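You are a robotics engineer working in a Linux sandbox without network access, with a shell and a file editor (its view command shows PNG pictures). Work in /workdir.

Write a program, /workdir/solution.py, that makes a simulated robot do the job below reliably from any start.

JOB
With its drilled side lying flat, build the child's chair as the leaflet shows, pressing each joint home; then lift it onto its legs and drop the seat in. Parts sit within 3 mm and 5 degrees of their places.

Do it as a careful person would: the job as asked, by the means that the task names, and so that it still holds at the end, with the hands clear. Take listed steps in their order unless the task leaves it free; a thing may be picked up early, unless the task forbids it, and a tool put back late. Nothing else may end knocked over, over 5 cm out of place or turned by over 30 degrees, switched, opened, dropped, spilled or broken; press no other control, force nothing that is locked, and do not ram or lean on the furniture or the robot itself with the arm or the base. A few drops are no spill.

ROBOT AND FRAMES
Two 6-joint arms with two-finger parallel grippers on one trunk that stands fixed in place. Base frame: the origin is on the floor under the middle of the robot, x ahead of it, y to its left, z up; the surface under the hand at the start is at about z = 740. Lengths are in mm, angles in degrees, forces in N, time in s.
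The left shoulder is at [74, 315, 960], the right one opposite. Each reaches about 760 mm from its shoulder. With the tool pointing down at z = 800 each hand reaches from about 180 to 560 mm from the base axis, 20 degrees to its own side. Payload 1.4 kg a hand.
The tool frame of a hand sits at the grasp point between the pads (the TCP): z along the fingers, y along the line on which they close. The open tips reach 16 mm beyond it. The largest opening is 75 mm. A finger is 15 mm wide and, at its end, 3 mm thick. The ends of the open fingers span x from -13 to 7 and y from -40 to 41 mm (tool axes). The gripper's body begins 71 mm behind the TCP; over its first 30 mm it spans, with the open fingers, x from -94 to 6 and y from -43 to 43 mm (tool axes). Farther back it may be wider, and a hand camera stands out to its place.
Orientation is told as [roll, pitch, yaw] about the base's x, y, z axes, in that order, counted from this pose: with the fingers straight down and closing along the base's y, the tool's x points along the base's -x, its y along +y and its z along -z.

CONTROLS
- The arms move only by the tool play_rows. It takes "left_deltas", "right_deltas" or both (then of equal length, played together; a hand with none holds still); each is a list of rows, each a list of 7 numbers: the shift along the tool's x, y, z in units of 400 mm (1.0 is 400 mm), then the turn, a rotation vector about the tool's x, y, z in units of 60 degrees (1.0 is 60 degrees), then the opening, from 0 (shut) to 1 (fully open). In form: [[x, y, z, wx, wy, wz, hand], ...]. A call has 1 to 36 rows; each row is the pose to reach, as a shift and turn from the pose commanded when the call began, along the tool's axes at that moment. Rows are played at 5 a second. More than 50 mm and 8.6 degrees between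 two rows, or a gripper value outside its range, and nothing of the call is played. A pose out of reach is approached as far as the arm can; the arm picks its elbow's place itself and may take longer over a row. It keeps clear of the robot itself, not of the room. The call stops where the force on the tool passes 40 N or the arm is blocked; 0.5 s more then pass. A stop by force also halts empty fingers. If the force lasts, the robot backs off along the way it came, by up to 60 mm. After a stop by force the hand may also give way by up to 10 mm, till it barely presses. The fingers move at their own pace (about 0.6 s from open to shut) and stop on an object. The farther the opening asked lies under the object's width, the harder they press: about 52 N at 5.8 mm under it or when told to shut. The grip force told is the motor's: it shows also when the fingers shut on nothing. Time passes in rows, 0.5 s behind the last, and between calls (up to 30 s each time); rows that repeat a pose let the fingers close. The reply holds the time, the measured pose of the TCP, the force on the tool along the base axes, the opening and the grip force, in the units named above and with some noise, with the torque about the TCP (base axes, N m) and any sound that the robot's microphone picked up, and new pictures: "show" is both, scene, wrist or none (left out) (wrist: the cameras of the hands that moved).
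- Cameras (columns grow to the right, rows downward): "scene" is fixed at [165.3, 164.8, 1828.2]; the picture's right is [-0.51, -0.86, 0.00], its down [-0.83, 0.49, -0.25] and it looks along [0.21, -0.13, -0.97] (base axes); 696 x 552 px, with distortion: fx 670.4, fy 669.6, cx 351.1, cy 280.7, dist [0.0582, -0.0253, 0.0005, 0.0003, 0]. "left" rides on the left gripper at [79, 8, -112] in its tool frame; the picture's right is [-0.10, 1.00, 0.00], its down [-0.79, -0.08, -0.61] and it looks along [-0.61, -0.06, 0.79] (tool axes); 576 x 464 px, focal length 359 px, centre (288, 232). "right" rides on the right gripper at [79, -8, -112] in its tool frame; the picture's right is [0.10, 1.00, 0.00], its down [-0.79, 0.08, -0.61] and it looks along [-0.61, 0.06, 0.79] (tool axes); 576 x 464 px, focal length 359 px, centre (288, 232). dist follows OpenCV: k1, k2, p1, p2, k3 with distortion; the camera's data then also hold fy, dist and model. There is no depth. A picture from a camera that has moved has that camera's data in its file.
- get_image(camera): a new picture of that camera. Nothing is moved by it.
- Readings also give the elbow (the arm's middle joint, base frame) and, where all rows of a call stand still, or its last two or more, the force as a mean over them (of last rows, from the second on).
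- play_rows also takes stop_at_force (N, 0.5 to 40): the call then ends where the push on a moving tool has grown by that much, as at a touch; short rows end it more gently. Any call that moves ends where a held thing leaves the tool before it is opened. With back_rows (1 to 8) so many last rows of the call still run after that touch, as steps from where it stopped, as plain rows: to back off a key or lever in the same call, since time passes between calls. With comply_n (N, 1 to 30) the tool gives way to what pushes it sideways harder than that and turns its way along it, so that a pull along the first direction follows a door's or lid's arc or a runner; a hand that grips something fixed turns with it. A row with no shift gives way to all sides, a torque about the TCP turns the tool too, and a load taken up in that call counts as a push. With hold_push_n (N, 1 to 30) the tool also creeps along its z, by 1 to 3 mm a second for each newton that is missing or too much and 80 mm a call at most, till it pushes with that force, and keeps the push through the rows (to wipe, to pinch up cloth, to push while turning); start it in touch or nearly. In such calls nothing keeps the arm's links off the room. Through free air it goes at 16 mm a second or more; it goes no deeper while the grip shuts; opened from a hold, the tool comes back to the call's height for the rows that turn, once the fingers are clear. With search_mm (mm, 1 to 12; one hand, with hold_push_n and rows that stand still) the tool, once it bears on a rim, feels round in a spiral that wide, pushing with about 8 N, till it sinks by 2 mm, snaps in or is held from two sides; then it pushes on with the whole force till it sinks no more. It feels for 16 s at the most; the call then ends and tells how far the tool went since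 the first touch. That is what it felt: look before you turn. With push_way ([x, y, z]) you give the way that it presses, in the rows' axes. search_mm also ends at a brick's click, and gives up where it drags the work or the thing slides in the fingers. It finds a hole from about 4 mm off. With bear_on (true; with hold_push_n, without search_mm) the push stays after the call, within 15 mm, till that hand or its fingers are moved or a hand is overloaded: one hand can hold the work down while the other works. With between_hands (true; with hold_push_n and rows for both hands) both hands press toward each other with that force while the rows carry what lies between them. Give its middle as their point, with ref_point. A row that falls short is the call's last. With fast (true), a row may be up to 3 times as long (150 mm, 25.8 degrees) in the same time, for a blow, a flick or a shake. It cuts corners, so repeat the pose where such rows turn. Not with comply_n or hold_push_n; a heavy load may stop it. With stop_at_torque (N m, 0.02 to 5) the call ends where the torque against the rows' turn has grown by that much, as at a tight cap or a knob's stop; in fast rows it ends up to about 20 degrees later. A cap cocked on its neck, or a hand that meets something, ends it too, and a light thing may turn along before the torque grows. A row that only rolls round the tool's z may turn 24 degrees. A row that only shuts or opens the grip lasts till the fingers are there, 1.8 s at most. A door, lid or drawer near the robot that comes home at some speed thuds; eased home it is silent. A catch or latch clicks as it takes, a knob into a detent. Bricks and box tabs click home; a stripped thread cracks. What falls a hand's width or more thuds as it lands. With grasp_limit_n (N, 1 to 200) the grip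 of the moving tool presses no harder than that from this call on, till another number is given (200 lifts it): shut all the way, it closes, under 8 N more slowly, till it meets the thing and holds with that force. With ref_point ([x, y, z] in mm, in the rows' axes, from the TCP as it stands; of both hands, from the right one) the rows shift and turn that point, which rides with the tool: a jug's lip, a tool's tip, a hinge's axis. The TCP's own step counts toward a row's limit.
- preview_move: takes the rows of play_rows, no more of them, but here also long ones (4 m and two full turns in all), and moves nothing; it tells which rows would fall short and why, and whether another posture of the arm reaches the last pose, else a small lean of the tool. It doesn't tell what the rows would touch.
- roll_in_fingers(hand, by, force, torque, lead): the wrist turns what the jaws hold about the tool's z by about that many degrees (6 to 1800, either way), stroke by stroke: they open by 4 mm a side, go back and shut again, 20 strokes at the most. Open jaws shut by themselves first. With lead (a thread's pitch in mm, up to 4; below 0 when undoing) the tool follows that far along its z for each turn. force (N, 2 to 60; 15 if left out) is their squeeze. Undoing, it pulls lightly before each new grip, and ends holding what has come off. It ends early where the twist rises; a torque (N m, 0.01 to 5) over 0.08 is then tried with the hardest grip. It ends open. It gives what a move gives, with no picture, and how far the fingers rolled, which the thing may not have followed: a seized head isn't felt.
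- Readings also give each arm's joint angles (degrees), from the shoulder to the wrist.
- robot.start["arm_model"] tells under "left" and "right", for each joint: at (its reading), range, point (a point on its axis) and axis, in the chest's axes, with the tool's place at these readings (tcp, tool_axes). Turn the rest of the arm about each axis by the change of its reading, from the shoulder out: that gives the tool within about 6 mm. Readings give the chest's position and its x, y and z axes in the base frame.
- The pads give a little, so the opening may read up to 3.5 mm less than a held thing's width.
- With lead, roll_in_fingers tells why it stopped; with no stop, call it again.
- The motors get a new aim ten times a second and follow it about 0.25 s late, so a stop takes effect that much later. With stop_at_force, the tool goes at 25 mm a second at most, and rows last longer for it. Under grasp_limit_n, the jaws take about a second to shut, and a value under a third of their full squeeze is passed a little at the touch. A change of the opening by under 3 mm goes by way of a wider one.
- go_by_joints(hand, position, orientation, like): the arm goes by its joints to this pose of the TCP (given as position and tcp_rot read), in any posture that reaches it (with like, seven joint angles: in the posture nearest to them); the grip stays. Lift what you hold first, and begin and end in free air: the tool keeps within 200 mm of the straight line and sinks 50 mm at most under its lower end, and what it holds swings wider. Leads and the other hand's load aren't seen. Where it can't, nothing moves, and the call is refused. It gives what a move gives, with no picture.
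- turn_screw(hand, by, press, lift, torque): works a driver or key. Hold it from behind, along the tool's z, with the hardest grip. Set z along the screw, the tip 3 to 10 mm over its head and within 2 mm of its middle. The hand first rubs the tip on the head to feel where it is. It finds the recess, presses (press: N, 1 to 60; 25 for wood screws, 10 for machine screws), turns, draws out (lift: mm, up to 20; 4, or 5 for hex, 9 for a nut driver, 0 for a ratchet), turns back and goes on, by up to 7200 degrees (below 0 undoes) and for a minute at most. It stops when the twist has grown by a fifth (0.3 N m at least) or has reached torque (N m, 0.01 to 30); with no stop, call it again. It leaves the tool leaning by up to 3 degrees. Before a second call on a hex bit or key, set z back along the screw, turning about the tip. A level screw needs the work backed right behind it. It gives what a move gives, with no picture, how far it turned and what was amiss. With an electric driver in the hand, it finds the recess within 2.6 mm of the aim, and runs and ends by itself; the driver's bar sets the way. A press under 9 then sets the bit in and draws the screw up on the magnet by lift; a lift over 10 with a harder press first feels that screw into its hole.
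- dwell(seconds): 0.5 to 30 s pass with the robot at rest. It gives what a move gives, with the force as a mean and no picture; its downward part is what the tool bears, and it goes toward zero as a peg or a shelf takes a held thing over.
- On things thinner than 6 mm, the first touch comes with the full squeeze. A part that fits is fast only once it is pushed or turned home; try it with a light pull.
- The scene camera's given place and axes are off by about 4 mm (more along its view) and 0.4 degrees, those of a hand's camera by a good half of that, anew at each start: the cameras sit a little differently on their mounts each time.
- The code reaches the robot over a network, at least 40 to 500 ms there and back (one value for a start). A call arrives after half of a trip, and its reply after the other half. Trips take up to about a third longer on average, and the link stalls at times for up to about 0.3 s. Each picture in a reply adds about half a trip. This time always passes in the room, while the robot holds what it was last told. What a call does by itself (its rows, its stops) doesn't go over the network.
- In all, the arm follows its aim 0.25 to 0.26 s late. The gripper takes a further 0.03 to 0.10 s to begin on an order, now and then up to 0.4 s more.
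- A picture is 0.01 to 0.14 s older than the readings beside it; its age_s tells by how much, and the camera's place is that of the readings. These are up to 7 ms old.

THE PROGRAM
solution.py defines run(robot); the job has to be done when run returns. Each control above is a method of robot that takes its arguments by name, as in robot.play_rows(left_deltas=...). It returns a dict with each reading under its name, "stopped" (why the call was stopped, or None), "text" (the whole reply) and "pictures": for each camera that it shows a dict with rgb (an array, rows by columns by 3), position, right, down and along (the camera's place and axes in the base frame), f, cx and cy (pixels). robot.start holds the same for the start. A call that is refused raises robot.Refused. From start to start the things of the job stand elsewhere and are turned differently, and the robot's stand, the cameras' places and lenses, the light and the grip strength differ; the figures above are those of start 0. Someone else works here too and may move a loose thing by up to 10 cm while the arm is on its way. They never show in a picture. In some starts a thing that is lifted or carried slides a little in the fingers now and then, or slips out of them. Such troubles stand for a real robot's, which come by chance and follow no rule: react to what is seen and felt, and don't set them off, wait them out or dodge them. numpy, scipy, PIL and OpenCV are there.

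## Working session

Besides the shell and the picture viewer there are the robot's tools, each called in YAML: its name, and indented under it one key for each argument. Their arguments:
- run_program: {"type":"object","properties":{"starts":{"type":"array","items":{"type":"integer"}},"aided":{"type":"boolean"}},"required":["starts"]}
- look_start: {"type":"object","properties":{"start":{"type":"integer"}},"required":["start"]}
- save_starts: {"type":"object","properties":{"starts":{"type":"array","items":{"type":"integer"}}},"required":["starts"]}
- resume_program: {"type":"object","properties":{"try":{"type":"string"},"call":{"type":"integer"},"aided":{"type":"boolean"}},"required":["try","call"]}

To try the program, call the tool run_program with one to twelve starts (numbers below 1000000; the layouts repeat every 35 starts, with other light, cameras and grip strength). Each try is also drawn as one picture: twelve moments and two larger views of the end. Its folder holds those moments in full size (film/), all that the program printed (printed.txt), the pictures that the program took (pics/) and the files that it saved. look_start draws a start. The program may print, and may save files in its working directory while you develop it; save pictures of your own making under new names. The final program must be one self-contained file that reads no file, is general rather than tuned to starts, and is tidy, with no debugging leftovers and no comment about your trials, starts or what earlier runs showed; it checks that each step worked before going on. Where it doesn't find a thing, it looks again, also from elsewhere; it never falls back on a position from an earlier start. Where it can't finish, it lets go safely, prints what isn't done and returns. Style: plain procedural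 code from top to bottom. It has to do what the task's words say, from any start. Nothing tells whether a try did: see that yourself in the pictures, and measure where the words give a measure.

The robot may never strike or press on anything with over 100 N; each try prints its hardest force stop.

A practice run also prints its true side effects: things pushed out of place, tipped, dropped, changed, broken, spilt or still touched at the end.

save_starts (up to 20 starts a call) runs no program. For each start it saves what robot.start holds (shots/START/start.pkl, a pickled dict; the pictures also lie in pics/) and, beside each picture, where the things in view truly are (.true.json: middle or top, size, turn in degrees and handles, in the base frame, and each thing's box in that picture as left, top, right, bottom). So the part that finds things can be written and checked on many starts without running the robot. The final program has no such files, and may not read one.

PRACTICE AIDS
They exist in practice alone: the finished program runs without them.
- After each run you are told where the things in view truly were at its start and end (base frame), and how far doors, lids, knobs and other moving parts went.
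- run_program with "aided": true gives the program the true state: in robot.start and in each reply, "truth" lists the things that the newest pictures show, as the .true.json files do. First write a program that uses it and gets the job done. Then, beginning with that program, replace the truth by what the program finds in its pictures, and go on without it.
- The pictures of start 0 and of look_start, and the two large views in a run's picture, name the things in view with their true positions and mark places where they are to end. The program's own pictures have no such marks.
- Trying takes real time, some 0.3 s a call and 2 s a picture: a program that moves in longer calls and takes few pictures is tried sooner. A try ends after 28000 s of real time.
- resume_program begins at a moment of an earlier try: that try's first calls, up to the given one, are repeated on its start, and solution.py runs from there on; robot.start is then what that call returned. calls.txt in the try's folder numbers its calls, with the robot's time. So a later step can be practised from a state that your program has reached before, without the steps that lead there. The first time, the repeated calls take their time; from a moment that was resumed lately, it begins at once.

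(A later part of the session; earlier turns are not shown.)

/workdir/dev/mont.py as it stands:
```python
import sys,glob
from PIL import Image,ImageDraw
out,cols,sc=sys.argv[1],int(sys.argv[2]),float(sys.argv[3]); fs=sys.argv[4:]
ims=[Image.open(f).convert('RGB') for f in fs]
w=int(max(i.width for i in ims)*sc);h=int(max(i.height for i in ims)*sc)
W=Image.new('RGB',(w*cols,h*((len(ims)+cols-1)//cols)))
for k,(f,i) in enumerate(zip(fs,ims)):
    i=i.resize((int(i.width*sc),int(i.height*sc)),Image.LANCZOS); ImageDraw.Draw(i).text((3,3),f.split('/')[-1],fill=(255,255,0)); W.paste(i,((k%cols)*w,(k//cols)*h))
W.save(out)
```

run_program:
  starts: [1008,60,2030,2031,2032,2033,2034,2035,2036,2037]
  aided: true

```text
start 1008: the program ran to its end; ended at 1491 s after 480 calls; force stops 0; side effects: none; picture: runs/032_start1008/film.png
truly, at the start (base frame, mm): left side frame middle [499.0, 10.0, 749.0], turned -85.0 degrees; chair dowel middle [549.0, 378.0, 765.0], turned -90.0 degrees; chair dowel middle [549.0, 346.0, 765.0], turned -90.0 degrees; chair dowel middle [549.0, 314.0, 765.0], turned -90.0 degrees; chair dowel middle [549.0, 282.0, 765.0], turned -90.0 degrees; chair dowel middle [594.0, 378.0, 765.0], turned -90.0 degrees; chair dowel middle [594.0, 346.0, 765.0], turned -90.0 degrees; chair dowel middle [594.0, 314.0, 765.0], turned -90.0 degrees; chair dowel middle [594.0, 282.0, 765.0], turned -90.0 degrees; chair dowel middle [639.0, 378.0, 765.0], turned -90.0 degrees; chair dowel middle [639.0, 346.0, 765.0], turned -90.0 degrees; chair dowel middle [639.0, 314.0, 765.0], turned -90.0 degrees; chair dowel middle [639.0, 282.0, 765.0], turned -90.0 degrees; drop-in seat middle [675.0, -280.0, 797.0], turned -90.0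 degrees; pine seat rail middle [427.0, -159.0, 758.0], turned -95.0 degrees; pine seat rail middle [414.0, -203.0, 758.0], turned -90.0 degrees
truly, at the end (base frame, mm): left side frame middle [631.0, 436.0, 940.0], turned -21.0 degrees; drop-in seat middle [585.0, 327.0, 928.0], turned -111.0 degrees; thin stretcher middle [498.0, 360.0, 825.0], turned 159.0 degrees; wide back rail middle [677.0, 290.0, 1108.0], turned 159.0 degrees; wide back rail middle [677.0, 290.0, 1025.0], turned -21.0 degrees; right side frame middle [544.0, 214.0, 940.0], turned -21.0 degrees
The chair stands, with its seat in.

start 60: the program ran to its end; ended at 1764 s after 506 calls; force stops 0; side effects: none; picture: runs/032_start60/film.png
truly, at the start (base frame, mm): left side frame middle [449.0, -52.0, 749.0], turned -94.0 degrees; chair dowel middle [499.0, 328.0, 765.0], turned -90.0 degrees; chair dowel middle [499.0, 296.0, 765.0], turned -90.0 degrees; chair dowel middle [499.0, 264.0, 765.0], turned -90.0 degrees; chair dowel middle [499.0, 232.0, 765.0], turned -90.0 degrees; chair dowel middle [544.0, 328.0, 765.0], turned -90.0 degrees; chair dowel middle [544.0, 296.0, 765.0], turned -90.0 degrees; chair dowel middle [544.0, 264.0, 765.0], turned -90.0 degrees; chair dowel middle [544.0, 232.0, 765.0], turned -90.0 degrees; chair dowel middle [589.0, 328.0, 765.0], turned -90.0 degrees; chair dowel middle [589.0, 296.0, 765.0], turned -90.0 degrees; chair dowel middle [589.0, 264.0, 765.0], turned -90.0 degrees; chair dowel middle [589.0, 232.0, 765.0], turned -90.0 degrees; drop-in seat middle [625.0, -330.0, 797.0], turned -90.0 degrees; pine seat rail middle [354.0, -201.0, 758.0], turned -90.0 degrees; pine seat rail middle [331.0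, -246.0, 758.0], turned -87.0 degrees
truly, at the end (base frame, mm): left side frame middle [575.0, 113.0, 940.0], turned -38.0 degrees; drop-in seat middle [499.0, 22.0, 928.0], turned -127.0 degrees; thin stretcher middle [426.0, 79.0, 825.0], turned 142.0 degrees; wide back rail middle [577.0, -40.0, 1108.0], turned 142.0 degrees; wide back rail middle [577.0, -40.0, 1025.0], turned 142.0 degrees; right side frame middle [428.0, -74.0, 940.0], turned -38.0 degrees
Setback: too little of rail 5 is in sight.
The chair stands, with its seat in.

start 2030: the program ran to its end; ended at 1912 s after 576 calls; force stops 0; side effects: none; picture: runs/032_start2030/film.png
truly, at the start (base frame, mm): left side frame middle [422.0, 3.0, 749.0], turned -87.0 degrees; chair dowel middle [449.0, 378.0, 765.0], turned -90.0 degrees; chair dowel middle [449.0, 346.0, 765.0], turned -90.0 degrees; chair dowel middle [449.0, 314.0, 765.0], turned -90.0 degrees; chair dowel middle [449.0, 282.0, 765.0], turned -90.0 degrees; chair dowel middle [494.0, 378.0, 765.0], turned -90.0 degrees; chair dowel middle [494.0, 346.0, 765.0], turned -90.0 degrees; chair dowel middle [494.0, 314.0, 765.0], turned -90.0 degrees; chair dowel middle [494.0, 282.0, 765.0], turned -90.0 degrees; chair dowel middle [539.0, 378.0, 765.0], turned -90.0 degrees; chair dowel middle [539.0, 346.0, 765.0], turned -90.0 degrees; chair dowel middle [539.0, 314.0, 765.0], turned -90.0 degrees; chair dowel middle [539.0, 282.0, 765.0], turned -90.0 degrees; drop-in seat middle [575.0, -280.0, 797.0], turned -90.0 degrees; pine seat rail middle [303.0, -159.0, 758.0], turned -93.0 degrees; pine seat rail middle [302.0, -206.0, 758.0], turned -87.0 degrees
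truly, at the end (base frame, mm): left side frame middle [422.0, 413.0, 940.0], turned 20.0 degrees; drop-in seat middle [462.0, 300.0, 928.0], turned -70.0 degrees; pine seat rail middle [373.0, 268.0, 912.0], turned -160.0 degrees; thin stretcher middle [373.0, 268.0, 825.0], turned -160.0 degrees; wide back rail middle [553.0, 334.0, 1025.0], turned -160.0 degrees; wide back rail middle [553.0, 334.0, 1108.0], turned -160.0 degrees; right side frame middle [504.0, 189.0, 940.0], turned 20.0 degrees
Setback: too little of rail 0 is in sight.
Setback: too little of rail 1 is in sight.
The chair stands, with its seat in.

start 2031: the program ran to its end; ended at 282 s after 40 calls; force stops 0; side effects: none; picture: runs/032_start2031/film.png
truly, at the start (base frame, mm): left side frame middle [400.0, -78.0, 749.0], turned -91.0 degrees; chair dowel middle [449.0, 278.0, 765.0], turned -90.0 degrees; chair dowel middle [449.0, 246.0, 765.0], turned -90.0 degrees; chair dowel middle [449.0, 214.0, 765.0], turned -90.0 degrees; chair dowel middle [449.0, 182.0, 765.0], turned -90.0 degrees; chair dowel middle [494.0, 278.0, 765.0], turned -90.0 degrees; chair dowel middle [494.0, 246.0, 765.0], turned -90.0 degrees; chair dowel middle [494.0, 214.0, 765.0], turned -90.0 degrees; chair dowel middle [494.0, 182.0, 765.0], turned -90.0 degrees; chair dowel middle [539.0, 278.0, 765.0], turned -90.0 degrees; chair dowel middle [539.0, 246.0, 765.0], turned -90.0 degrees; chair dowel middle [539.0, 214.0, 765.0], turned -90.0 degrees; chair dowel middle [539.0, 182.0, 765.0], turned -90.0 degrees; drop-in seat middle [575.0, -380.0, 797.0], turned -90.0 degrees; pine seat rail middle [335.0, -237.0, 758.0], turned -96.0 degrees; pine seat rail middle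 [310.0, -303.0, 758.0], turned -85.0 degrees
truly, at the end (base frame, mm): left side frame middle [400.0, -78.0, 749.0], turned -91.0 degrees; chair dowel middle [449.0, 278.0, 765.0], turned -90.0 degrees; chair dowel middle [449.0, 246.0, 765.0], turned -90.0 degrees; chair dowel middle [449.0, 214.0, 765.0], turned -90.0 degrees; chair dowel middle [449.0, 182.0, 765.0], turned -90.0 degrees; chair dowel middle [494.0, 278.0, 765.0], turned -90.0 degrees; chair dowel middle [494.0, 246.0, 765.0], turned -90.0 degrees; chair dowel middle [494.0, 214.0, 765.0], turned -90.0 degrees; chair dowel middle [494.0, 182.0, 765.0], turned -90.0 degrees; chair dowel middle [539.0, 278.0, 765.0], turned -90.0 degrees; chair dowel middle [539.0, 246.0, 765.0], turned -90.0 degrees; chair dowel middle [539.0, 214.0, 765.0], turned -90.0 degrees; chair dowel middle [539.0, 182.0, 765.0], turned -90.0 degrees; drop-in seat middle [575.0, -380.0, 797.0], turned -90.0 degrees; pine seat rail middle [335.0, -237.0, 758.0], turned -96.0 degrees; pine seat rail middle [310.0, -303.0, 758.0], turned -85.0 degrees
Setback: lower is not found.
Setback: lower is not found.
Setback: lower is not found.
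Setback: no arm can take dowel 0 to its hole.
Setback: no arm can take dowel 0 to its hole.
Setback: no arm can take dowel 0 to its hole.
Setback: no arm can take dowel 0 to its hole.
Setback: no arm can take dowel 0 to its hole.
Setback: no arm can take dowel 0 to its hole.
Not done: put six dowels in it; press on the seat rails; press on the stretchers; press on the back rails; put six dowels in the rails; put on the second side; press its joints home; lift the chair onto its legs; drop the seat in.

start 2032: the program ran to its end; ended at 1730 s after 501 calls; force stops 0; side effects: none; picture: runs/032_start2032/film.png
truly, at the start (base frame, mm): left side frame middle [413.0, 25.0, 749.0], turned -89.0 degrees; chair dowel middle [449.0, 378.0, 765.0], turned -90.0 degrees; chair dowel middle [449.0, 346.0, 765.0], turned -90.0 degrees; chair dowel middle [449.0, 314.0, 765.0], turned -90.0 degrees; chair dowel middle [449.0, 282.0, 765.0], turned -90.0 degrees; chair dowel middle [494.0, 378.0, 765.0], turned -90.0 degrees; chair dowel middle [494.0, 346.0, 765.0], turned -90.0 degrees; chair dowel middle [494.0, 314.0, 765.0], turned -90.0 degrees; chair dowel middle [494.0, 282.0, 765.0], turned -90.0 degrees; chair dowel middle [539.0, 378.0, 765.0], turned -90.0 degrees; chair dowel middle [539.0, 346.0, 765.0], turned -90.0 degrees; chair dowel middle [539.0, 314.0, 765.0], turned -90.0 degrees; chair dowel middle [539.0, 282.0, 765.0], turned -90.0 degrees; drop-in seat middle [575.0, -280.0, 797.0], turned -90.0 degrees; pine seat rail middle [383.0, -125.0, 758.0], turned -91.0 degrees; pine seat rail middle [309.0, -175.0, 758.0], turned -84.0 degrees
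truly, at the end (base frame, mm): left side frame middle [450.0, 178.0, 940.0], turned 17.0 degrees; drop-in seat middle [483.0, 62.0, 928.0], turned -73.0 degrees; thin stretcher middle [576.0, 92.0, 825.0], turned 17.0 degrees; wide back rail middle [577.0, 92.0, 1108.0], turned -163.0 degrees; wide back rail middle [577.0, 92.0, 1025.0], turned -163.0 degrees; right side frame middle [520.0, -50.0, 940.0], turned 17.0 degrees
The chair stands, with its seat in.

start 2033: the program ran to its end; ended at 1054 s after 301 calls; force stops 0; side effects: none; picture: runs/032_start2033/film.png
truly, at the start (base frame, mm): left side frame middle [510.0, -42.0, 749.0], turned -95.0 degrees; chair dowel middle [549.0, 328.0, 765.0], turned -90.0 degrees; chair dowel middle [549.0, 296.0, 765.0], turned -90.0 degrees; chair dowel middle [549.0, 264.0, 765.0], turned -90.0 degrees; chair dowel middle [549.0, 232.0, 765.0], turned -90.0 degrees; chair dowel middle [594.0, 328.0, 765.0], turned -90.0 degrees; chair dowel middle [594.0, 296.0, 765.0], turned -90.0 degrees; chair dowel middle [594.0, 264.0, 765.0], turned -90.0 degrees; chair dowel middle [594.0, 232.0, 765.0], turned -90.0 degrees; chair dowel middle [639.0, 328.0, 765.0], turned -90.0 degrees; chair dowel middle [639.0, 296.0, 765.0], turned -90.0 degrees; chair dowel middle [639.0, 264.0, 765.0], turned -90.0 degrees; chair dowel middle [639.0, 232.0, 765.0], turned -90.0 degrees; drop-in seat middle [675.0, -330.0, 797.0], turned -90.0 degrees; pine seat rail middle [414.0, -204.0, 758.0], turned -90.0 degrees; pine seat rail middle [418.0, -255.0, 758.0], turned -93.0 degrees
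truly, at the end (base frame, mm): left side frame middle [373.0, -6.0, 749.0], turned -96.0 degrees; chair dowel middle [249.0, -90.0, 764.0], turned 171.0 degrees; chair dowel middle [448.0, -110.0, 764.0], turned -140.0 degrees; chair dowel middle [531.0, -118.0, 764.0], turned -126.0 degrees; chair dowel middle [594.0, 328.0, 765.0], turned -90.0 degrees; chair dowel middle [594.0, 296.0, 765.0], turned -90.0 degrees; chair dowel middle [639.0, 328.0, 765.0], turned -90.0 degrees; chair dowel middle [639.0, 296.0, 765.0], turned -90.0 degrees; chair dowel middle [639.0, 264.0, 765.0], turned -90.0 degrees; chair dowel middle [639.0, 232.0, 765.0], turned -90.0 degrees; drop-in seat middle [675.0, -330.0, 797.0], turned -90.0 degrees; pine seat rail middle [355.0, 92.0, 868.0], turned 85.0 degrees; pine seat rail middle [336.0, -99.0, 868.0], turned 84.0 degrees; thin stretcher middle [305.0, -209.0, 749.0], turned -151.0 degrees; thin stretcher middle [268.0, 101.0, 868.0], turned 84.0 degrees; wide back rail middle [416.0, -394.0, 764.0], turned -95.0 degrees
Setback: the right arm cannot bring rail 3 to its place.
Setback: rail 3 is not where it was.
Setback: rail 3 is not where it was.
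Setback: rail 3 is not where it was.
Setback: rail 3 is not where it was.
Setback: rail 3 is not where it was.
Not done: press on the stretchers; press on the back rails; put six dowels in the rails; put on the second side; press its joints home; lift the chair onto its legs; drop the seat in.

start 2034: the program ran to its end; ended at 1797 s after 529 calls; force stops 0; side effects: none; picture: runs/032_start2034/film.png
truly, at the start (base frame, mm): left side frame middle [447.0, -108.0, 749.0], turned -93.0 degrees; chair dowel middle [499.0, 278.0, 765.0], turned -90.0 degrees; chair dowel middle [499.0, 246.0, 765.0], turned -90.0 degrees; chair dowel middle [499.0, 214.0, 765.0], turned -90.0 degrees; chair dowel middle [499.0, 182.0, 765.0], turned -90.0 degrees; chair dowel middle [544.0, 278.0, 765.0], turned -90.0 degrees; chair dowel middle [544.0, 246.0, 765.0], turned -90.0 degrees; chair dowel middle [544.0, 214.0, 765.0], turned -90.0 degrees; chair dowel middle [544.0, 182.0, 765.0], turned -90.0 degrees; chair dowel middle [589.0, 278.0, 765.0], turned -90.0 degrees; chair dowel middle [589.0, 246.0, 765.0], turned -90.0 degrees; chair dowel middle [589.0, 214.0, 765.0], turned -90.0 degrees; chair dowel middle [589.0, 182.0, 765.0], turned -90.0 degrees; drop-in seat middle [625.0, -380.0, 797.0], turned -90.0 degrees; pine seat rail middle [369.0, -257.0, 758.0], turned -87.0 degrees; pine seat rail middle [376.0, -304.0, 758.0], turned -87.0 degrees
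truly, at the end (base frame, mm): left side frame middle [486.0, 358.0, 940.0], turned -3.0 degrees; drop-in seat middle [477.0, 239.0, 928.0], turned -92.0 degrees; thin stretcher middle [384.0, 244.0, 826.0], turned 177.0 degrees; wide back rail middle [577.0, 234.0, 1025.0], turned 177.0 degrees; wide back rail middle [577.0, 234.0, 1108.0], turned 177.0 degrees; right side frame middle [475.0, 120.0, 940.0], turned -3.0 degrees
The chair stands, with its seat in.

start 2035: the program ran to its end; ended at 1659 s after 485 calls; force stops 0; side effects: none; picture: runs/032_start2035/film.png
truly, at the start (base frame, mm): left side frame middle [383.0, -93.0, 749.0], turned -84.0 degrees; chair dowel middle [449.0, 278.0, 765.0], turned -90.0 degrees; chair dowel middle [449.0, 246.0, 765.0], turned -90.0 degrees; chair dowel middle [449.0, 214.0, 765.0], turned -90.0 degrees; chair dowel middle [449.0, 182.0, 765.0], turned -90.0 degrees; chair dowel middle [494.0, 278.0, 765.0], turned -90.0 degrees; chair dowel middle [494.0, 246.0, 765.0], turned -90.0 degrees; chair dowel middle [494.0, 214.0, 765.0], turned -90.0 degrees; chair dowel middle [494.0, 182.0, 765.0], turned -90.0 degrees; chair dowel middle [539.0, 278.0, 765.0], turned -90.0 degrees; chair dowel middle [539.0, 246.0, 765.0], turned -90.0 degrees; chair dowel middle [539.0, 214.0, 765.0], turned -90.0 degrees; chair dowel middle [539.0, 182.0, 765.0], turned -90.0 degrees; drop-in seat middle [575.0, -380.0, 797.0], turned -90.0 degrees; pine seat rail middle [314.0, -254.0, 758.0], turned -90.0 degrees; pine seat rail middle [301.0, -298.0, 758.0], turned -94.0 degrees
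truly, at the end (base frame, mm): left side frame middle [517.0, 325.0, 940.0], turned -9.0 degrees; drop-in seat middle [496.0, 207.0, 928.0], turned -99.0 degrees; thin stretcher middle [403.0, 222.0, 825.0], turned 171.0 degrees; wide back rail middle [593.0, 192.0, 1108.0], turned 171.0 degrees; wide back rail middle [593.0, 192.0, 1025.0], turned 171.0 degrees; right side frame middle [479.0, 90.0, 940.0], turned -9.0 degrees
The chair stands, with its seat in.

start 2036: the program ran to its end; ended at 1635 s after 502 calls; force stops 0; side effects: none; picture: runs/032_start2036/film.png
truly, at the start (base frame, mm): left side frame middle [479.0, -2.0, 749.0], turned -89.0 degrees; chair dowel middle [549.0, 378.0, 765.0], turned -90.0 degrees; chair dowel middle [549.0, 346.0, 765.0], turned -90.0 degrees; chair dowel middle [549.0, 314.0, 765.0], turned -90.0 degrees; chair dowel middle [549.0, 282.0, 765.0], turned -90.0 degrees; chair dowel middle [594.0, 378.0, 765.0], turned -90.0 degrees; chair dowel middle [594.0, 346.0, 765.0], turned -90.0 degrees; chair dowel middle [594.0, 314.0, 765.0], turned -90.0 degrees; chair dowel middle [594.0, 282.0, 765.0], turned -90.0 degrees; chair dowel middle [639.0, 378.0, 765.0], turned -90.0 degrees; chair dowel middle [639.0, 346.0, 765.0], turned -90.0 degrees; chair dowel middle [639.0, 314.0, 765.0], turned -90.0 degrees; chair dowel middle [639.0, 282.0, 765.0], turned -90.0 degrees; drop-in seat middle [675.0, -280.0, 797.0], turned -90.0 degrees; pine seat rail middle [414.0, -154.0, 758.0], turned -90.0 degrees; pine seat rail middle [411.0, -199.0, 758.0], turned -85.0 degrees
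truly, at the end (base frame, mm): left side frame middle [617.0, 427.0, 940.0], turned -12.0 degrees; drop-in seat middle [589.0, 311.0, 928.0], turned -102.0 degrees; pine seat rail middle [498.0, 331.0, 912.0], turned 168.0 degrees; thin stretcher middle [498.0, 331.0, 825.0], turned 168.0 degrees; wide back rail middle [686.0, 290.0, 1108.0], turned 168.0 degrees; wide back rail middle [686.0, 290.0, 1025.0], turned 168.0 degrees; right side frame middle [567.0, 194.0, 940.0], turned -12.0 degrees
Setback: rail 2 is not where it was.
The chair stands, with its seat in.

start 2037: the program ran to its end; ended at 1702 s after 540 calls; force stops 0; side effects: none; picture: runs/032_start2037/film.png
truly, at the start (base frame, mm): left side frame middle [417.0, -89.0, 749.0], turned -87.0 degrees; chair dowel middle [449.0, 278.0, 765.0], turned -90.0 degrees; chair dowel middle [449.0, 246.0, 765.0], turned -90.0 degrees; chair dowel middle [449.0, 214.0, 765.0], turned -90.0 degrees; chair dowel middle [449.0, 182.0, 765.0], turned -90.0 degrees; chair dowel middle [494.0, 278.0, 765.0], turned -90.0 degrees; chair dowel middle [494.0, 246.0, 765.0], turned -90.0 degrees; chair dowel middle [494.0, 214.0, 765.0], turned -90.0 degrees; chair dowel middle [494.0, 182.0, 765.0], turned -90.0 degrees; chair dowel middle [539.0, 278.0, 765.0], turned -90.0 degrees; chair dowel middle [539.0, 246.0, 765.0], turned -90.0 degrees; chair dowel middle [539.0, 214.0, 765.0], turned -90.0 degrees; chair dowel middle [539.0, 182.0, 765.0], turned -90.0 degrees; drop-in seat middle [575.0, -380.0, 797.0], turned -90.0 degrees; pine seat rail middle [333.0, -262.0, 758.0], turned -88.0 degrees; pine seat rail middle [315.0, -312.0, 758.0], turned -90.0 degrees
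truly, at the end (base frame, mm): left side frame middle [470.0, 364.0, 940.0], turned -2.0 degrees; drop-in seat middle [463.0, 244.0, 928.0], turned -92.0 degrees; thin stretcher middle [369.0, 248.0, 825.0], turned 178.0 degrees; wide back rail middle [561.0, 242.0, 1025.0], turned 178.0 degrees; wide back rail middle [561.0, 242.0, 1108.0], turned 178.0 degrees; right side frame middle [461.0, 126.0, 940.0], turned -2.0 degrees
The chair stands, with its seat in.
```

```bash
cd /workdir; cut -c1-220 runs/032_start2031/notes.txt | grep -v " ease " | head -120
```

```text
[40s c8]     cand seat [ 568.23 -376.35  809.  ] 0.19 1.02 24361.09 0.98
[40s c8]     cand seat [ 582.29 -385.31  809.  ] 92.81 0.93 21224.78 0.9
[40s c8]     cand seat [ 581.62 -386.44  809.  ] 93.27 0.96 21234.63 0.89
[40s c8]     cand seat [ 567.77 -377.32  809.  ] -179.6 0.95 23848.1 0.97
[40s c8]     cand seat [ 300.42 -365.91  809.  ] 174.7 0.67 5271.05 0.14
[40s c8]     cand seat [ 567.88 -377.01  809.  ] -179.76 0.96 23858.32 0.97
[40s c8]     cand seat [ 582.5  -388.19  809.  ] -87.68 0.97 20930.98 0.89
[40s c8]     cand seat [ 582.76 -386.2   809.  ] -87.35 0.97 20905.53 0.89
[40s c8]     cand seat [ 568.51 -376.31  809.  ] 0.18 1.0 24361.18 0.98
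[40s c8]     cand lower [397.81 -78.92 749.  ] -0.84 0.91 7175.74 0.59
[40s c8]     cand lower [390.   169.36 749.  ] 1.15 0.85 5276.4 0.71
[40s c8]     cand lower [390.44 169.78 749.  ] 0.99 0.79 5286.82 0.72
[40s c8]     cand lower [397.87 -78.55 749.  ] -0.77 0.66 7184.76 0.59
[40s c8]     cand lower [ 307.48 -223.06  749.  ] 45.02 0.48 8380.43 0.57
[40s c8]     cand lower [ 331.45 -225.93  749.  ] 80.42 0.45 8297.7 0.48
[40s c8]     cand lower [ 308.36 -222.66  749.  ] 46.76 0.43 8380.68 0.57
[40s c8]     cand lower [ 259.23 -232.64  749.  ] 83.91 0.4 6555.64 0.45
[40s c8]     cand lower [ 331.41 -228.82  749.  ] 80.69 0.38 8313.17 0.48
[40s c8]     cand lower [ 299.61 -245.45  749.  ] 99.82 0.55 9813.42 0.49
[40s c8]     cand lower [ 304.12 -252.96  749.  ] 98.34 0.5 9897.96 0.49
[40s c8]     cand lower [ 299.82 -250.98  749.  ] 100.5 0.45 9865.8 0.49
[40s c8]     cand lower [708.68  17.63 749.  ] 128.2 0.42 1048.16 0.13
[40s c8]     cand lower [ 303.52 -249.4   749.  ] 99.51 0.39 9940.98 0.49
[40s c8]     cand lower [333.03 169.45 749.  ] -178.99 0.59 2650.61 0.42
[40s c8]     cand lower [ 214.57 -266.53  749.  ] 174.71 0.57 10535.17 0.68
[40s c8]     cand lower [ 222.01 -266.51  749.  ] 171.39 0.51 10492.41 0.67
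[40s c8]     cand lower [337.76 -62.67 749.  ] 176.58 0.46 1141.02 0.11
[40s c8]     cand lower [707.75  19.97 749.  ] 128.46 0.43 1044.46 0.13
[40s c8]     cand lower [333.2  169.52 749.  ] -178.62 0.59 2640.13 0.42
[40s c8]     cand lower [332.85 170.21 749.  ] -178.86 0.56 2643.35 0.42
[40s c8]     cand lower [ 216.17 -266.93  749.  ] 176.11 0.56 10561.39 0.69
[40s c8]     cand lower [ 217.65 -266.11  749.  ] 174.43 0.51 10543.89 0.68
[40s c8]     cand lower [337.99 -68.04 749.  ] 177.28 0.48 1121.05 0.11
[40s c8]     cand lower [ 335.74 -311.57  749.  ] -91.4 0.48 4083.11 0.25
[40s c8]     cand lower [ 243.56 -318.32  749.  ] -98.11 0.38 4206.2 0.41
[40s c8]     cand lower [ 334.06 -313.4   749.  ] -90.49 0.35 4134.33 0.25
[40s c8]     cand lower [ 342.54 -244.83  749.  ] -92.13 0.34 2666.51 0.19
[40s c8]     cand lower [ 333.78 -312.98  749.  ] -90.33 0.5 4178.49 0.25
[40s c8]     cand lower [ 393.06 -264.18  749.  ] -54.32 0.42 3645.76 0.2
[40s c8]     cand lower [ 342.39 -303.66  749.  ] -69.48 0.42 5642.77 0.3
[40s c8]     cand lower [ 317.06 -311.72  749.  ] -79.3 0.37 4006.68 0.24
[40s c8]     cand lower [ 320.91 -225.07  749.  ] -72.08 0.36 2556.57 0.18
[40s c8]     cand lower [397.84 -78.5  749.  ] -0.81 0.87 7185.63 0.59
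[40s c8]     cand lower [388.73 170.11 749.  ] 1.12 0.84 5295.9 0.72
[40s c8]     cand lower [390.08 170.43 749.  ] 1.07 0.69 5281.17 0.72
[40s c8]     cand lower [396.94 -78.88 749.  ] -1.31 0.61 7148.2 0.59
[40s c8]     cand upper [388.74 170.67 749.  ] 1.11 0.85 5293.22 0.72
[40s c8]     cand upper [388.82 170.35 749.  ] 1.05 0.79 5306.15 0.72
[40s c8]     cand upper [398.   -78.95 749.  ] -0.9 0.78 4743.83 0.39
[40s c8]     cand upper [397.36 -79.32 749.  ] -1.18 0.63 4721.21 0.39
[40s c8]     cand upper [ 306.21 -259.84  749.  ] 94.48 0.37 4207.94 0.21
[40s c8]     cand upper [ 342.52 -223.    749.  ] 77.23 0.3 2846.57 0.17
[40s c8]     cand upper [ 300.55 -259.99  749.  ] 98.79 0.43 4889.32 0.24
[40s c8]     cand upper [708.27  16.57 749.  ] 128.92 0.42 1049.36 0.13
[40s c8]     cand upper [ 302.14 -260.44  749.  ] 98.86 0.37 4872.71 0.23
[40s c8]     cand upper [707.37  15.03 749.  ] 129.07 0.35 1048.85 0.13
[40s c8]     cand upper [711.72  21.97 749.  ] 129.23 0.35 1042.58 0.13
[40s c8]     cand upper [332.74 169.45 749.  ] -179.23 0.59 2648.51 0.42
[40s c8]     cand upper [338.53 -67.96 749.  ] 177.05 0.45 256.65 0.03
[40s c8]     cand upper [707.3   14.79 749.  ] 129.0 0.43 1049.48 0.13
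[40s c8]     cand upper [332.81 169.5  749.  ] -179.04 0.59 2645.8 0.42
[40s c8]     cand upper [332.59 167.77 749.  ] -178.82 0.56 2621.05 0.42
[40s c8]     cand upper [337.55 -55.95 749.  ] 177.44 0.47 209.73 0.02
[40s c8]     cand upper [ 336.52 -309.33  749.  ] -91.77 0.38 592.85 0.04
[40s c8]     cand upper [ 350.42 -242.73  749.  ] -90.64 0.3 654.51 0.05
[40s c8]     cand upper [ 343.86 -309.57  749.  ] -67.71 0.41 1914.93 0.1
[40s c8]     cand upper [ 349.94 -305.17  749.  ] -66.78 0.36 1903.21 0.1
[40s c8]     cand upper [ 346.34 -245.52  749.  ] -92.34 0.3 752.27 0.05
[40s c8]     cand upper [389.17 170.84 749.  ] 1.19 0.84 5277.87 0.72
[40s c8]     cand upper [397.17 -77.48 749.  ] -0.37 0.75 4729.52 0.39
[40s c8]     cand upper [388.59 170.4  749.  ] 1.1 0.69 5294.11 0.72
[40s c8]     cand upper [397.35 -79.44 749.  ] -1.3 0.62 4735.36 0.39
[40s c8]   view 1 scene 3 lower:0.14
[40s c8]   view 2 right 3 lower:0.14
[40s c8]   view 3 left 2 lower:0.21
[40s c8]   view 4 left 3 lower:0.37
[40s c8]   view 5 right 3 lower:0.18
[40s c8]   view 6 right 3 lower:0.29
[40s c8]   view 7 left 3 lower:0.42
[40s c8]   view 8 right 2 lower:0.17
[40s c8]   view 9 right 2 lower:0.43
[40s c8]   view 10 left 1 
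[40s c8]   view 11 right 2 lower:0.19
[40s c8]   view 12 right 2 
[40s c8]   view 13 left 1 
[40s c8]   view 14 left 1 
[40s c8]   view 15 left 0 
[40s c8]   view 16 left 0 
[40s c8]   view 17 right 0 
[40s c8]     cand tray [486.39 234.02 740.  ] 0.0 1.27 37170.63 0.9
[40s c8]     cand rail 4 [ 380.18 -548.    764.  ] 173.74 1.22 23818.25 0.85
[40s c8]     cand rail 4 [ 328.38 -433.15  764.  ] 0.12 1.07 29229.99 0.67
[40s c8]     cand rail 5 [ 328.   -433.13  764.  ] -0.02 1.07 29164.07 0.67
[40s c8]     cand rail 0 [ 306.36 -300.42  758.  ] 4.95 1.03 18999.22 0.75
[40s c8]     cand rail 0 [ 329.75 -233.28  758.  ] 174.31 0.91 19500.74 0.72
[40s c8]     cand rail 0 [359.3 -75.9 758. ] 91.95 0.78 14321.19 0.68
[40s c8]     cand rail 1 [ 330.98 -233.79  758.  ] 174.33 0.91 18443.94 0.69
[40s c8]     cand rail 1 [358.91 -76.24 758.  ] 91.86 0.78 14327.47 0.68
[40s c8]     cand rail 2 [248.95 -70.96 749.  ] 88.93 1.04 9041.09 0.62
[40s c8]     cand rail 2 [ 309.15 -349.28  749.  ] 0.0 0.98 11038.08 0.42
[40s c8]     cand rail 2 [ 480.35 -169.38  749.  ] -2.41 0.9 11312.49 0.72
[40s c8]     cand rail 2 [ 301.77 -391.18  749.  ] -0.14 0.88 12292.56 0.42
[40s c8]     cand rail 3 [248.91 -74.16 749.  ] 88.96 1.04 9078.58 0.62
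[40s c8]     cand rail 3 [ 309.77 -349.61  749.  ] -0.04 0.98 11063.99 0.42
[40s c8]     cand rail 3 [ 301.47 -391.09  749.  ] -0.17 0.88 12264.98 0.42
[40s c8] plugs 0.01 0.94
[40s c8] tray [np.float64(0.655857727605707), np.float64(0.2886517945607209)]
[40s c8] edge 144.0 [(836, -1200), (728, -400), (640, -200), (642, -140), (350, -120), (350, 0), (644, 40), (646, 140), (144, -900), (144, 424)] -722.0
[40s c8] STEP lay_out_side ()
[40s c8] REVIEW ['lower']
[76s c11]   view 18 scene 22 lower:0.29
[82s c12]   view 19 right 6 rail 2:0.36 rail 3:0.44
[92s c13]   view 20 right 5 
[92s c13]     cand lower [394.79 -74.42 749.  ] -0.34 0.79 22066.33 0.48
[92s c13]     cand lower [337.79 -73.44 749.  ] -179.8 0.35 4919.48 0.16
[92s c13]     cand lower [337.26 -74.13 749.  ] -179.48 0.38 4884.15 0.16
[92s c13]     cand lower [394.97 -75.02 749.  ] -0.66 0.73 21954.87 0.47
[104s c14]   view 21 right 6 rail 3:0.65
[104s c14]     cand lower [394.43 -74.1  749.  ] 0.0 0.8 32182.84 0.49
[104s c14]     cand lower [708.8   20.74 749.  ] 129.14 0.4 1107.36 0.1
```

```bash
cd /workdir && awk '/STEP fit_rail \(3/{p=1} p' runs/032_start2033/notes.txt | cut -c1-230 | head -130
```

```text
[630s c190] STEP fit_rail (3,)
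[630s c190] plan rail 3 right 1.79 17 [ 0.82  0.   -0.57] [-11.   0.   0.] [  3.  20. 139.  32. -53.  73.] [ -1.  17. 152. -28.   1.   1.]
[648s c193]   view 102 right 7 rail 3:0.56
[651s c194] ease right [-0.54 -0.4   0.2 ] [-0.25 -0.17  0.09  0.03 -0.46 -0.28] bias [ 0.08  0.03  0.16 -0.28  0.16  0.07] F [ 1.6 -0.9 -0.2]
[651s c194]   view 103 right 7 rail 3:0.62
[651s c194] doubt [1.74 0.12 0.2 ]
[655s c195] ease right [-1.   -0.27 -0.18] [ 0.09 -0.08  0.08  0.15  0.11  0.15] bias [ 0.07  0.04  0.15 -0.3   0.14  0.05] F [ 1.4  0.2 -2.5]
[656s c196] grasped rail 3 17.0 |-
[658s c197]   view 104 right 7 rail 3:0.34
[658s c197] NOT SLID rail 3
[658s c197] lifted |- [ 373.46 -297.94  805.55] [-3.2 -0.5 -2.2] (array([4.91, 0.  , 9.56]), np.float64(0.384912)) [0. 0. 0.]
[667s c198]   view 105 right 7 lower:0.58 rail 3:0.54
[667s c198] NOT SLID rail 3
[676s c199]   view 106 left 11 rail 3:0.41
[676s c199] SLID rail 3 [np.float64(0.76)]
[676s c199]   view 107 left 11 rail 3:0.76
[681s c200] ease right [12.26  2.72 22.98] [-0.19 -0.93 -1.36  2.82 -6.11 -1.18] bias [ 0.13  0.35  0.6  -1.24  2.19  0.44] F [ 1.6 -0.8  7.8]
[681s c200]   view 108 right 9 lower:0.68 rail 3:0.03
[681s c201]   view 109 left 10 rail 3:0.25
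[681s c201] SLID rail 3 [np.float64(0.49), np.float64(0.08), np.float64(0.53), np.float64(-0.05), np.float64(0.54), np.float64(0.05), np.float64(0.54)]
[681s c201]   view 110 left 10 rail 3:0.80
[681s c201] look [ 22.96 -20.77  22.28] [1.22 3.01 4.65] |- |lower T[384, -26, 749] y-91 t0 d[-4.  -0.1  0.2]
[688s c202] ease right [10.97  1.47 16.93] [-0.14 -3.17  0.01  2.96 -3.37 -1.11] bias [ 0.18  1.41  0.6  -2.24  3.32  0.81] F [ 1.6  3.5 18.9]
[688s c202]   view 111 right 6 rail 1:0.54 rail 3:0.59
[688s c203]   view 112 left 10 rail 3:0.26
[688s c203] SLID rail 3 [np.float64(0.63), np.float64(0.1), np.float64(0.41), np.float64(-0.03), np.float64(0.43), np.float64(0.01), np.float64(0.44)]
[688s c203]   view 113 left 10 rail 3:0.66
[688s c203] look [ 20.43 -18.91  16.13] [1.2  3.33 4.83] |- |lower T[384, -26, 749] y-91 t0 d[-3.9 -0.   0.1]
[688s c203] SETBACK fit_rail (3,) the right arm cannot bring rail 3 to its place
[688s c203] CHECKPOINT setback
[706s c207]   view 114 right 5 rail 3:0.48
[706s c207] NOT SLID rail 3
[706s c207] hover [-32.3    8.92  -2.11   0.4    0.55   3.32] |-
[710s c208] ease right [ -1.23  -7.75 -10.43] [ 0.04  1.41  0.54 -1.93  3.15  0.67] bias [ 0.16  0.94  0.42 -1.59  2.26  0.59] F [-1.2 -0.2 -0.5]
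[713s c209] ease right [-0.35 -6.5   3.42] [ 0.17 -0.31 -0.36  0.79  2.71  0.43] bias [ 0.16  0.94  0.42 -1.59  2.26  0.59] F [-2.9 -0.4  4.5]
[713s c209] down [-3.42  6.95  0.43 -0.17 -0.29  2.72] |-
[716s c211]   view 115 right 5 
[716s c211] REVIEW []
[721s c213]   view 116 scene 19 rail 3:0.52
[721s c213] plan rail 3 right 2.08 17 [ 0.82  0.   -0.57] [-11.   0.   0.] [  4.  20. 139.  32. -53.  73.] [ -1.  18. 150. -28.   1.   1.]
[727s c214]   view 117 right 7 
[730s c215] ease right [-0.96 -0.18 -0.14] [-0.11 -0.12  0.02  0.23 -0.26 -0.1 ] bias [ 0.03  0.03 -0.01 -0.06  0.07  0.03] F [-0.8  0.   0.5]
[730s c215]   view 118 right 7 
[730s c215] doubt [1.46 0.1  0.23]
[734s c216] ease right [-0.14 -0.63 -0.08] [-0.07 -0.01 -0.36  0.71 -0.17 -0.1 ] bias [ 0.04  0.03  0.04 -0.16  0.1   0.04] F [-3.2  1.   1.4]
[735s c217] grasped rail 3 17.0 |-
[738s c218]   view 119 right 7 rail 3:0.63
[738s c218] lifted |- [ 385.04 -305.06  807.25] [-0.4 -0.4 -1.4] (array([6.53, 0.  , 8.79]), np.float64(0.384912)) [0.05 0.01 0.07]
[749s c220]   view 120 right 7 lower:0.67 tray:0.15 rail 3:0.77
[757s c221]   view 121 left 10 rail 3:0.80
[760s c222] ease right [ 5.23  4.73 23.02] [-0.31 -0.9  -1.37  1.6  -5.6  -0.19] bias [ 0.14  0.33  0.5  -0.7   1.97  0.11] F [ 0.5 -1.3  7.3]
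[760s c222]   view 122 right 7 lower:0.63 rail 3:0.24
[760s c223]   view 123 left 10 rail 3:0.14
[760s c223] SLID rail 3 [np.float64(0.78)]
[760s c223]   view 124 left 10 rail 3:0.78
[760s c223] look [11.44 -6.65 10.97] [0.8  1.49 2.45] |- |lower T[377, -11, 749] y-93 t0 d[-4.4  1.6  0.1]
[765s c224] ease right [ 3.66  0.74 10.43] [-0.29 -0.58 -0.44  0.19 -2.9  -0.69] bias [ 0.24  0.53  0.65 -0.76  2.94  0.34] F [-0.4  1.3  4.9]
[765s c224]   view 125 right 7 lower:0.68 rail 3:0.31
[765s c225]   view 126 left 10 seat:0.69 rail 3:0.29
[765s c225] SLID rail 3 [np.float64(0.82)]
[765s c225]   view 127 left 10 rail 3:0.78
[765s c225] look [10.67 -7.21  5.76] [0.53 1.   0.89] |- |lower T[377, -11, 749] y-93 t0 d[-4.5  1.6  0.1]
[769s c226] ease right [2.86 0.19 5.45] [-0.19 -0.65 -0.06 -0.73 -1.52 -0.06] bias [ 0.31  0.75  0.67 -0.52  3.45  0.35] F [ 1.5 -1.4  5. ]
[769s c226]   view 128 right 8 rail 3:0.56
[769s c227]   view 129 left 10 rail 3:0.39
[769s c227] SLID rail 3 [np.float64(0.8)]
[769s c227]   view 130 left 10 rail 3:0.88
[769s c227] look [ 9.05 -5.61 -2.72] [0.63 1.33 2.57] |rail 3 T[263, -104, 868] y-169 t4 d[-5.7  3.6 28.4] |lower T[377, -11, 749] y-93 t0 d[-4.5  1.7  0.1]
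[773s c228] ease right [-0.79 -0.77 -2.18] [-0.21  0.27 -0.25  0.04  0.57 -1.53] bias [ 0.38  0.66  0.75 -0.53  3.26  0.87] F [ 3.9 -3.   2.3]
[773s c228]   view 131 right 7 lower:0.64 upper:0.69 tray:0.18 rail 1:0.03 rail 3:0.72 dowel 1:0.41
[773s c229]   view 132 left 10 lower:0.18 rail 1:0.34 rail 2:0.04 rail 3:0.85 dowel 0:0.11 dowel 1:0.09 dowel 3:0.15
[773s c229] look [ 2.36 -2.43 -4.68] [0.61 1.13 1.88] |rail 3 T[257, -102, 868] y-168 t3 d[-5.1  2.3 26.5] |lower T[373, -10, 749] y-95 t0 d[-0.6  0.7  0.1]
[776s c230] ease right [-1.08 -0.54 -4.32] [-0.1   0.29  0.05 -0.74  1.02 -0.28] bias [ 0.41  0.56  0.74 -0.28  2.92  0.96] F [ 1.8 -0.6  2.2]
[776s c230]   view 133 right 7 lower:0.61 tray:0.20 rail 1:0.03 rail 3:0.73 dowel 1:0.38
[776s c231]   view 134 left 10 lower:0.17 rail 1:0.31 rail 2:0.04 rail 3:0.85 dowel 0:0.11 dowel 1:0.14 dowel 3:0.17
[776s c231] look [ 0.96 -3.2  -5.65] [0.55 1.03 1.73] |rail 3 T[256, -102, 868] y-168 t3 d[-4.3  1.9 25.6] |lower T[373, -10, 749] y-95 t0 d[-0.6  0.7  0.1]
[779s c232] ease right [ 2.75 -0.13  8.21] [-0.04 -0.06 -0.28  2.06 -2.2  -0.36] bias [ 0.41  0.56  0.74 -0.28  2.92  0.96] F [ 1.7 -2.6  5.4]
[779s c232] entered [-0.97  4.38 17.79] |rail 3 T[260, -102, 868] y-169 t2 d[-5.4  4.1 24.9]
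[779s c232] STIR
[790s c234] ease right [ 0.99 -0.26  8.56] [-0.05 -0.1  -0.3   3.57 -1.77 -0.47] bias [ 0.41  0.56  0.74 -0.28  2.92  0.96] F [-0.5  0.4  7.3]
[790s c234] entered [-5.88  2.68 18.17] |rail 3 T[257, -104, 868] y-169 t5 d[-4.9  5.7 25.3]
[790s c234] AGAIN rail 3
[794s c236]   view 135 left 10 rail 2:0.57 rail 3:0.83
[798s c237] ease right [ -6.48  -0.12 -13.22] [0.07 0.71 0.48 0.67 3.88 0.8 ] bias [ 0.39  0.32  0.58 -0.51  1.62  0.69] F [ 1.2  0.  -1.4]
[798s c237]   view 136 right 8 tray:0.57 rail 1:0.03 rail 3:0.27 dowel 3:0.43
[798s c238]   view 137 left 10 lower:0.59 rail 0:0.07 rail 1:0.65 rail 2:0.15 rail 3:0.92 dowel 3:0.52
[798s c238] look [-11.17 -12.9  -15.88] [0.46 0.68 0.85] |rail 3 T[244, -104, 865] y-169 t8 d[-6.4  7.1 17.9] |lower T[373, -8, 749] y-95 t0 d[-4.  -0.2  0.1]
[802s c239] ease right [-3.69  0.56 -6.67] [ 0.26  0.75  0.14  0.39  1.66 -0.17] bias [ 0.3   0.07  0.53 -0.64  1.07  0.75] F [ 3.4 -1.9 -2.7]
[802s c239]   view 138 right 8 lower:0.67 upper:0.70 tray:0.22 rail 1:0.03 rail 3:0.33 dowel 1:0.27
[802s c240]   view 139 left 10 lower:0.53 rail 0:0.07 rail 1:0.20 rail 2:0.15 rail 3:0.88 dowel 3:0.22
[802s c240] look [-6.82 -4.62 -7.55] [0.43 0.63 0.88] |rail 3 T[248, -100, 872] y-169 t5 d[-6.8  5.7 19.6] |lower T[373, -6, 749] y-96 t0 d[-4.  -2.   0.1]
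[804s c241] ease right [-3.56  0.3  -2.8 ] [ 0.22  0.51 -0.04  1.52  0.86 -1.16] bias [ 0.23 -0.1   0.54 -1.15  0.78  1.14] F [-0.2  0.7  0.3]
[804s c241]   view 140 right 8 tray:0.31 rail 1:0.03 rail 3:0.11 dowel 1:0.21
[804s c242]   view 141 left 11 lower:0.53 rail 0:0.07 rail 1:0.18 rail 2:0.17 rail 3:0.80 dowel 3:0.20
[804s c242] look [-5.21 -2.3  -3.06] [0.42 0.6  0.88] |rail 3 T[249, -99, 878] y-170 t4 d[-6.8  5.1 18.1] |lower T[373, -6, 749] y-96 t0 d[-4.  -1.9  0. ]
[807s c243] ease right [-1.83  0.39 -2.14] [ 0.17  0.22 -0.07  0.72  0.75 -0.42] bias [ 0.17 -0.17  0.57 -1.39  0.53  1.28] F [-0.8 -0.8  0.4]
[807s c243]   view 142 right 8 tray:0.31 rail 1:0.03 rail 3:0.11 dowel 1:0.27
[807s c244]   view 143 left 10 lower:0.53 rail 0:0.07 rail 1:0.18 rail 2:0.17 rail 3:0.79 dowel 3:0.18
[807s c244] look [-3.04 -1.86 -2.64] [0.41 0.58 0.87] |rail 3 T[250, -99, 878] y-170 t4 d[-6.2  5.4 18.5] |lower T[373, -6, 749] y-96 t0 d[-4.1 -1.9  0. ]
[810s c245] ease right [-1.68  0.1  -1.7 ] [ 0.04 -0.14  0.45 -0.53  0.46  0.61] bias [ 0.16 -0.12  0.41 -1.21  0.37  1.07] F [ 0.2 -0.3 -0.7]
[810s c245]   view 144 right 8 lower:0.67 upper:0.63 tray:0.31 rail 1:0.05 rail 3:0.11 dowel 1:0.25
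[810s c246]   view 145 left 10 lower:0.55 rail 0:0.07 rail 1:0.20 rail 2:0.17 rail 3:0.78 dowel 3:0.18
[810s c246] look [-2.74 -1.47 -2.1 ] [0.4  0.57 0.87] |rail 3 T[251, -99, 879] y-170 t4 d[-7.   5.4 18. ] |lower T[373, -6, 749] y-96 t0 d[-4.1 -1.8 -0. ]
[814s c247] ease right [0.96 0.21 2.16] [ 0.1   0.1  -0.26  0.78 -0.52  0.2 ] bias [ 0.16 -0.12  0.41 -1.21  0.37  1.07] F [ 2.5 -1.2 -0.9]
[814s c247] entered [-1.22  1.35 11.34] |rail 3 T[253, -98, 868] y-171 t3 d[-6.4  5.1 18.4]
[816s c248] ease right [ 2.1  -1.48 12.09] [-0.21 -0.31 -0.46  3.42 -3.11 -1.41] bias [ 0.16 -0.12  0.41 -1.21  0.37  1.07] F [-1.3  0.2  4.8]
[816s c248] entered [-2.16  5.76 11.11] |rail 3 T[254, -99, 868] y-172 t2 d[-6.5  5.9 18. ]
[818s c249] ease right [ 4.13 -1.42 14.29] [-0.11 -0.9   0.26  0.54 -4.03  1.79] bias [ 0.16 -0.12  0.41 -1.21  0.37  1.07] F [-0.4 -0.8  5. ]
[818s c249] entered [-1.57  7.73 10.66] |rail 3 T[256, -99, 868] y-173 t2 d[-6.7  6.4 17.5]
[818s c249] AGAIN rail 3
[824s c251]   view 146 left 8 rail 3:0.93
[828s c252] ease right [-0.03  0.15 -0.91] [ 0.08 -0.33  0.6  -1.63  0.25  1.76] bias [ 0.13 -0.01  0.21 -0.66  0.29  0.48] F [ 1.   0.3 -1.6]
[828s c252]   view 147 right 8 upper:0.26 rail 3:0.12
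[828s c253]   view 148 left 8 rail 3:0.77
[828s c253] look [-1.78 -0.31 -0.8 ] [0.69 2.15 2.47] |rail 3 T[249, -95, 880] y-172 t6 d[-5.2  6.4 18.2] |lower T[373, -6, 749] y-96 t0 d[-4.   1.  -0.1]
[830s c254] ease right [ 0.73  0.35 -1.02] [ 0.07 -0.08  0.31 -1.54  0.19  1.22] bias [ 0.11  0.01  0.11 -0.15  0.22  0.07] F [-0.8  0.6  1.1]
[830s c254]   view 149 right 8 upper:0.28 rail 3:0.12
[830s c255]   view 150 left 8 rail 3:0.82
[830s c255] look [ 1.12 -0.01 -1.22] [0.66 2.13 2.46] |rail 3 T[251, -95, 880] y-172 t6 d[-5.3  6.3 17.8] |lower T[373, -6, 749] y-96 t0 d[-4.1  1.  -0.1]
[834s c256] ease right [-1.4  -0.62 -0.75] [-0.13  0.47 -0.32  1.94 -0.07 -1.8 ] bias [ 0.15 -0.14  0.22 -0.8   0.25  0.67] F [-3.4  2.1  1.3]
[834s c256]   view 151 right 8 upper:0.30 rail 3:0.12
[834s c257]   view 152 left 8 rail 3:0.82
[834s c257] look [-1.99 -1.04 -1.13] [0.63 2.12 2.46] |rail 3 T[249, -95, 880] y-172 t6 d[-5.7  5.3 17.9] |lower T[373, -6, 749] y-96 t0 d[-4.1  1.  -0.1]
[837s c258] ease right [-0.82 -0.4  -0.33] [-0.06  0.1  -0.26  1.65  0.12 -1.09] bias [ 0.17 -0.18  0.31 -1.35  0.21  1.04] F [-1.7  0.5 -0.8]
[837s c258]   view 153 right 8 upper:0.27 rail 3:0.12
[837s c259]   view 154 left 8 rail 3:0.71
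[837s c259] look [-2.22 -0.94 -0.38] [0.61 2.11 2.45] |rail 3 T[249, -95, 881] y-172 t6 d[-5.6  5.6 17.6] |lower T[373, -6, 749] y-96 t0 d[-4.2  1.  -0.1]
[840s c260] ease right [0.81 0.03 0.19] [ 0.08 -0.33  0.29 -1.1   0.09  1.22] bias [ 0.15 -0.07  0.21 -0.98  0.18  0.63] F [-0.2  1.7 -0.6]
[840s c260]   view 155 right 8 upper:0.31 rail 3:0.12
[840s c261]   view 156 left 8 rail 3:0.68
```

```bash
cd /workdir && R=runs/032_start2031; python3 dev/mont.py v/m.png 2 1.0 $R/pics/007_scene.png $R/v018_scene.jpg $R/v019_right.jpg $R/v020_right.jpg; R=runs/032_start2033; python3 dev/mont.py v/m2.png 3 0.7 $R/v10[2-9]*.jpg $R/v116*.jpg; grep -E "rail [23]" $R/notes.txt | head -40 | cut -c1-200
```

```text
[41s c8]     cand rail 2 [ 423.47 -346.    749.  ] 0.0 1.34 13858.68 0.71
[41s c8]     cand rail 2 [ 380.36 -304.15  749.  ] -0.29 1.3 11536.61 0.77
[41s c8]     cand rail 3 [ 380.94 -304.22  749.  ] -0.13 1.3 11467.89 0.76
[439s c132]   view 73 right 8 rail 3:0.62
[442s c133]   view 74 right 8 rail 3:0.61 dowel 0:0.63
[458s c138]   view 76 right 8 rail 1:1.00 rail 2:0.61
[519s c160] plan rail 2 right 1.27 17 [ 0.87  0.   -0.5 ] [-11.   0.   0.] [-58.  33. 115.  20. -28. -74.] [ -8.  24. 135. -14.  -3.  -6.]
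[544s c164] grasped rail 2 17.0 |-
[546s c165]   view 89 right 7 rail 5:0.67 rail 2:1.00
[558s c167]   view 90 right 7 rail 2:1.00
[567s c171] plan rail 2 right 0.59 17 [ 0.82  0.   -0.57] [-11.   0.  60.] [80. 22. 97. 42. 55. 75.] [-82.  45. 110.  28. -33.  78.]
[584s c175] grasped rail 2 17.0 |-
[586s c176]   view 94 right 2 rail 2:1.00
[600s c178]   view 95 right 13 rail 2:1.00
[608s c179]   view 96 left 10 rail 2:1.00
[610s c180]   view 97 right 14 rail 2:1.00
[610s c181]   view 98 left 10 rail 2:0.98
[613s c182]   view 99 right 14 rail 2:1.00
[613s c183]   view 100 left 10 rail 2:1.00
[630s c190] plan rail 3 right 1.79 17 [ 0.82  0.   -0.57] [-11.   0.   0.] [  3.  20. 139.  32. -53.  73.] [ -1.  17. 152. -28.   1.   1.]
[648s c193]   view 102 right 7 rail 3:0.56
[651s c194]   view 103 right 7 rail 3:0.62
[656s c196] grasped rail 3 17.0 |-
[658s c197]   view 104 right 7 rail 3:0.34
[658s c197] NOT SLID rail 3
[667s c198]   view 105 right 7 lower:0.58 rail 3:0.54
[667s c198] NOT SLID rail 3
[676s c199]   view 106 left 11 rail 3:0.41
[676s c199] SLID rail 3 [np.float64(0.76)]
[676s c199]   view 107 left 11 rail 3:0.76
[681s c200]   view 108 right 9 lower:0.68 rail 3:0.03
[681s c201]   view 109 left 10 rail 3:0.25
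[681s c201] SLID rail 3 [np.float64(0.49), np.float64(0.08), np.float64(0.53), np.float64(-0.05), np.float64(0.54), np.float64(0.05), np.float64(0.54)]
[681s c201]   view 110 left 10 rail 3:0.80
[688s c202]   view 111 right 6 rail 1:0.54 rail 3:0.59
[688s c203]   view 112 left 10 rail 3:0.26
[688s c203] SLID rail 3 [np.float64(0.63), np.float64(0.1), np.float64(0.41), np.float64(-0.03), np.float64(0.43), np.float64(0.01), np.float64(0.44)]
[688s c203]   view 113 left 10 rail 3:0.66
[688s c203] SETBACK fit_rail (3,) the right arm cannot bring rail 3 to its place
[706s c207]   view 114 right 5 rail 3:0.48
```

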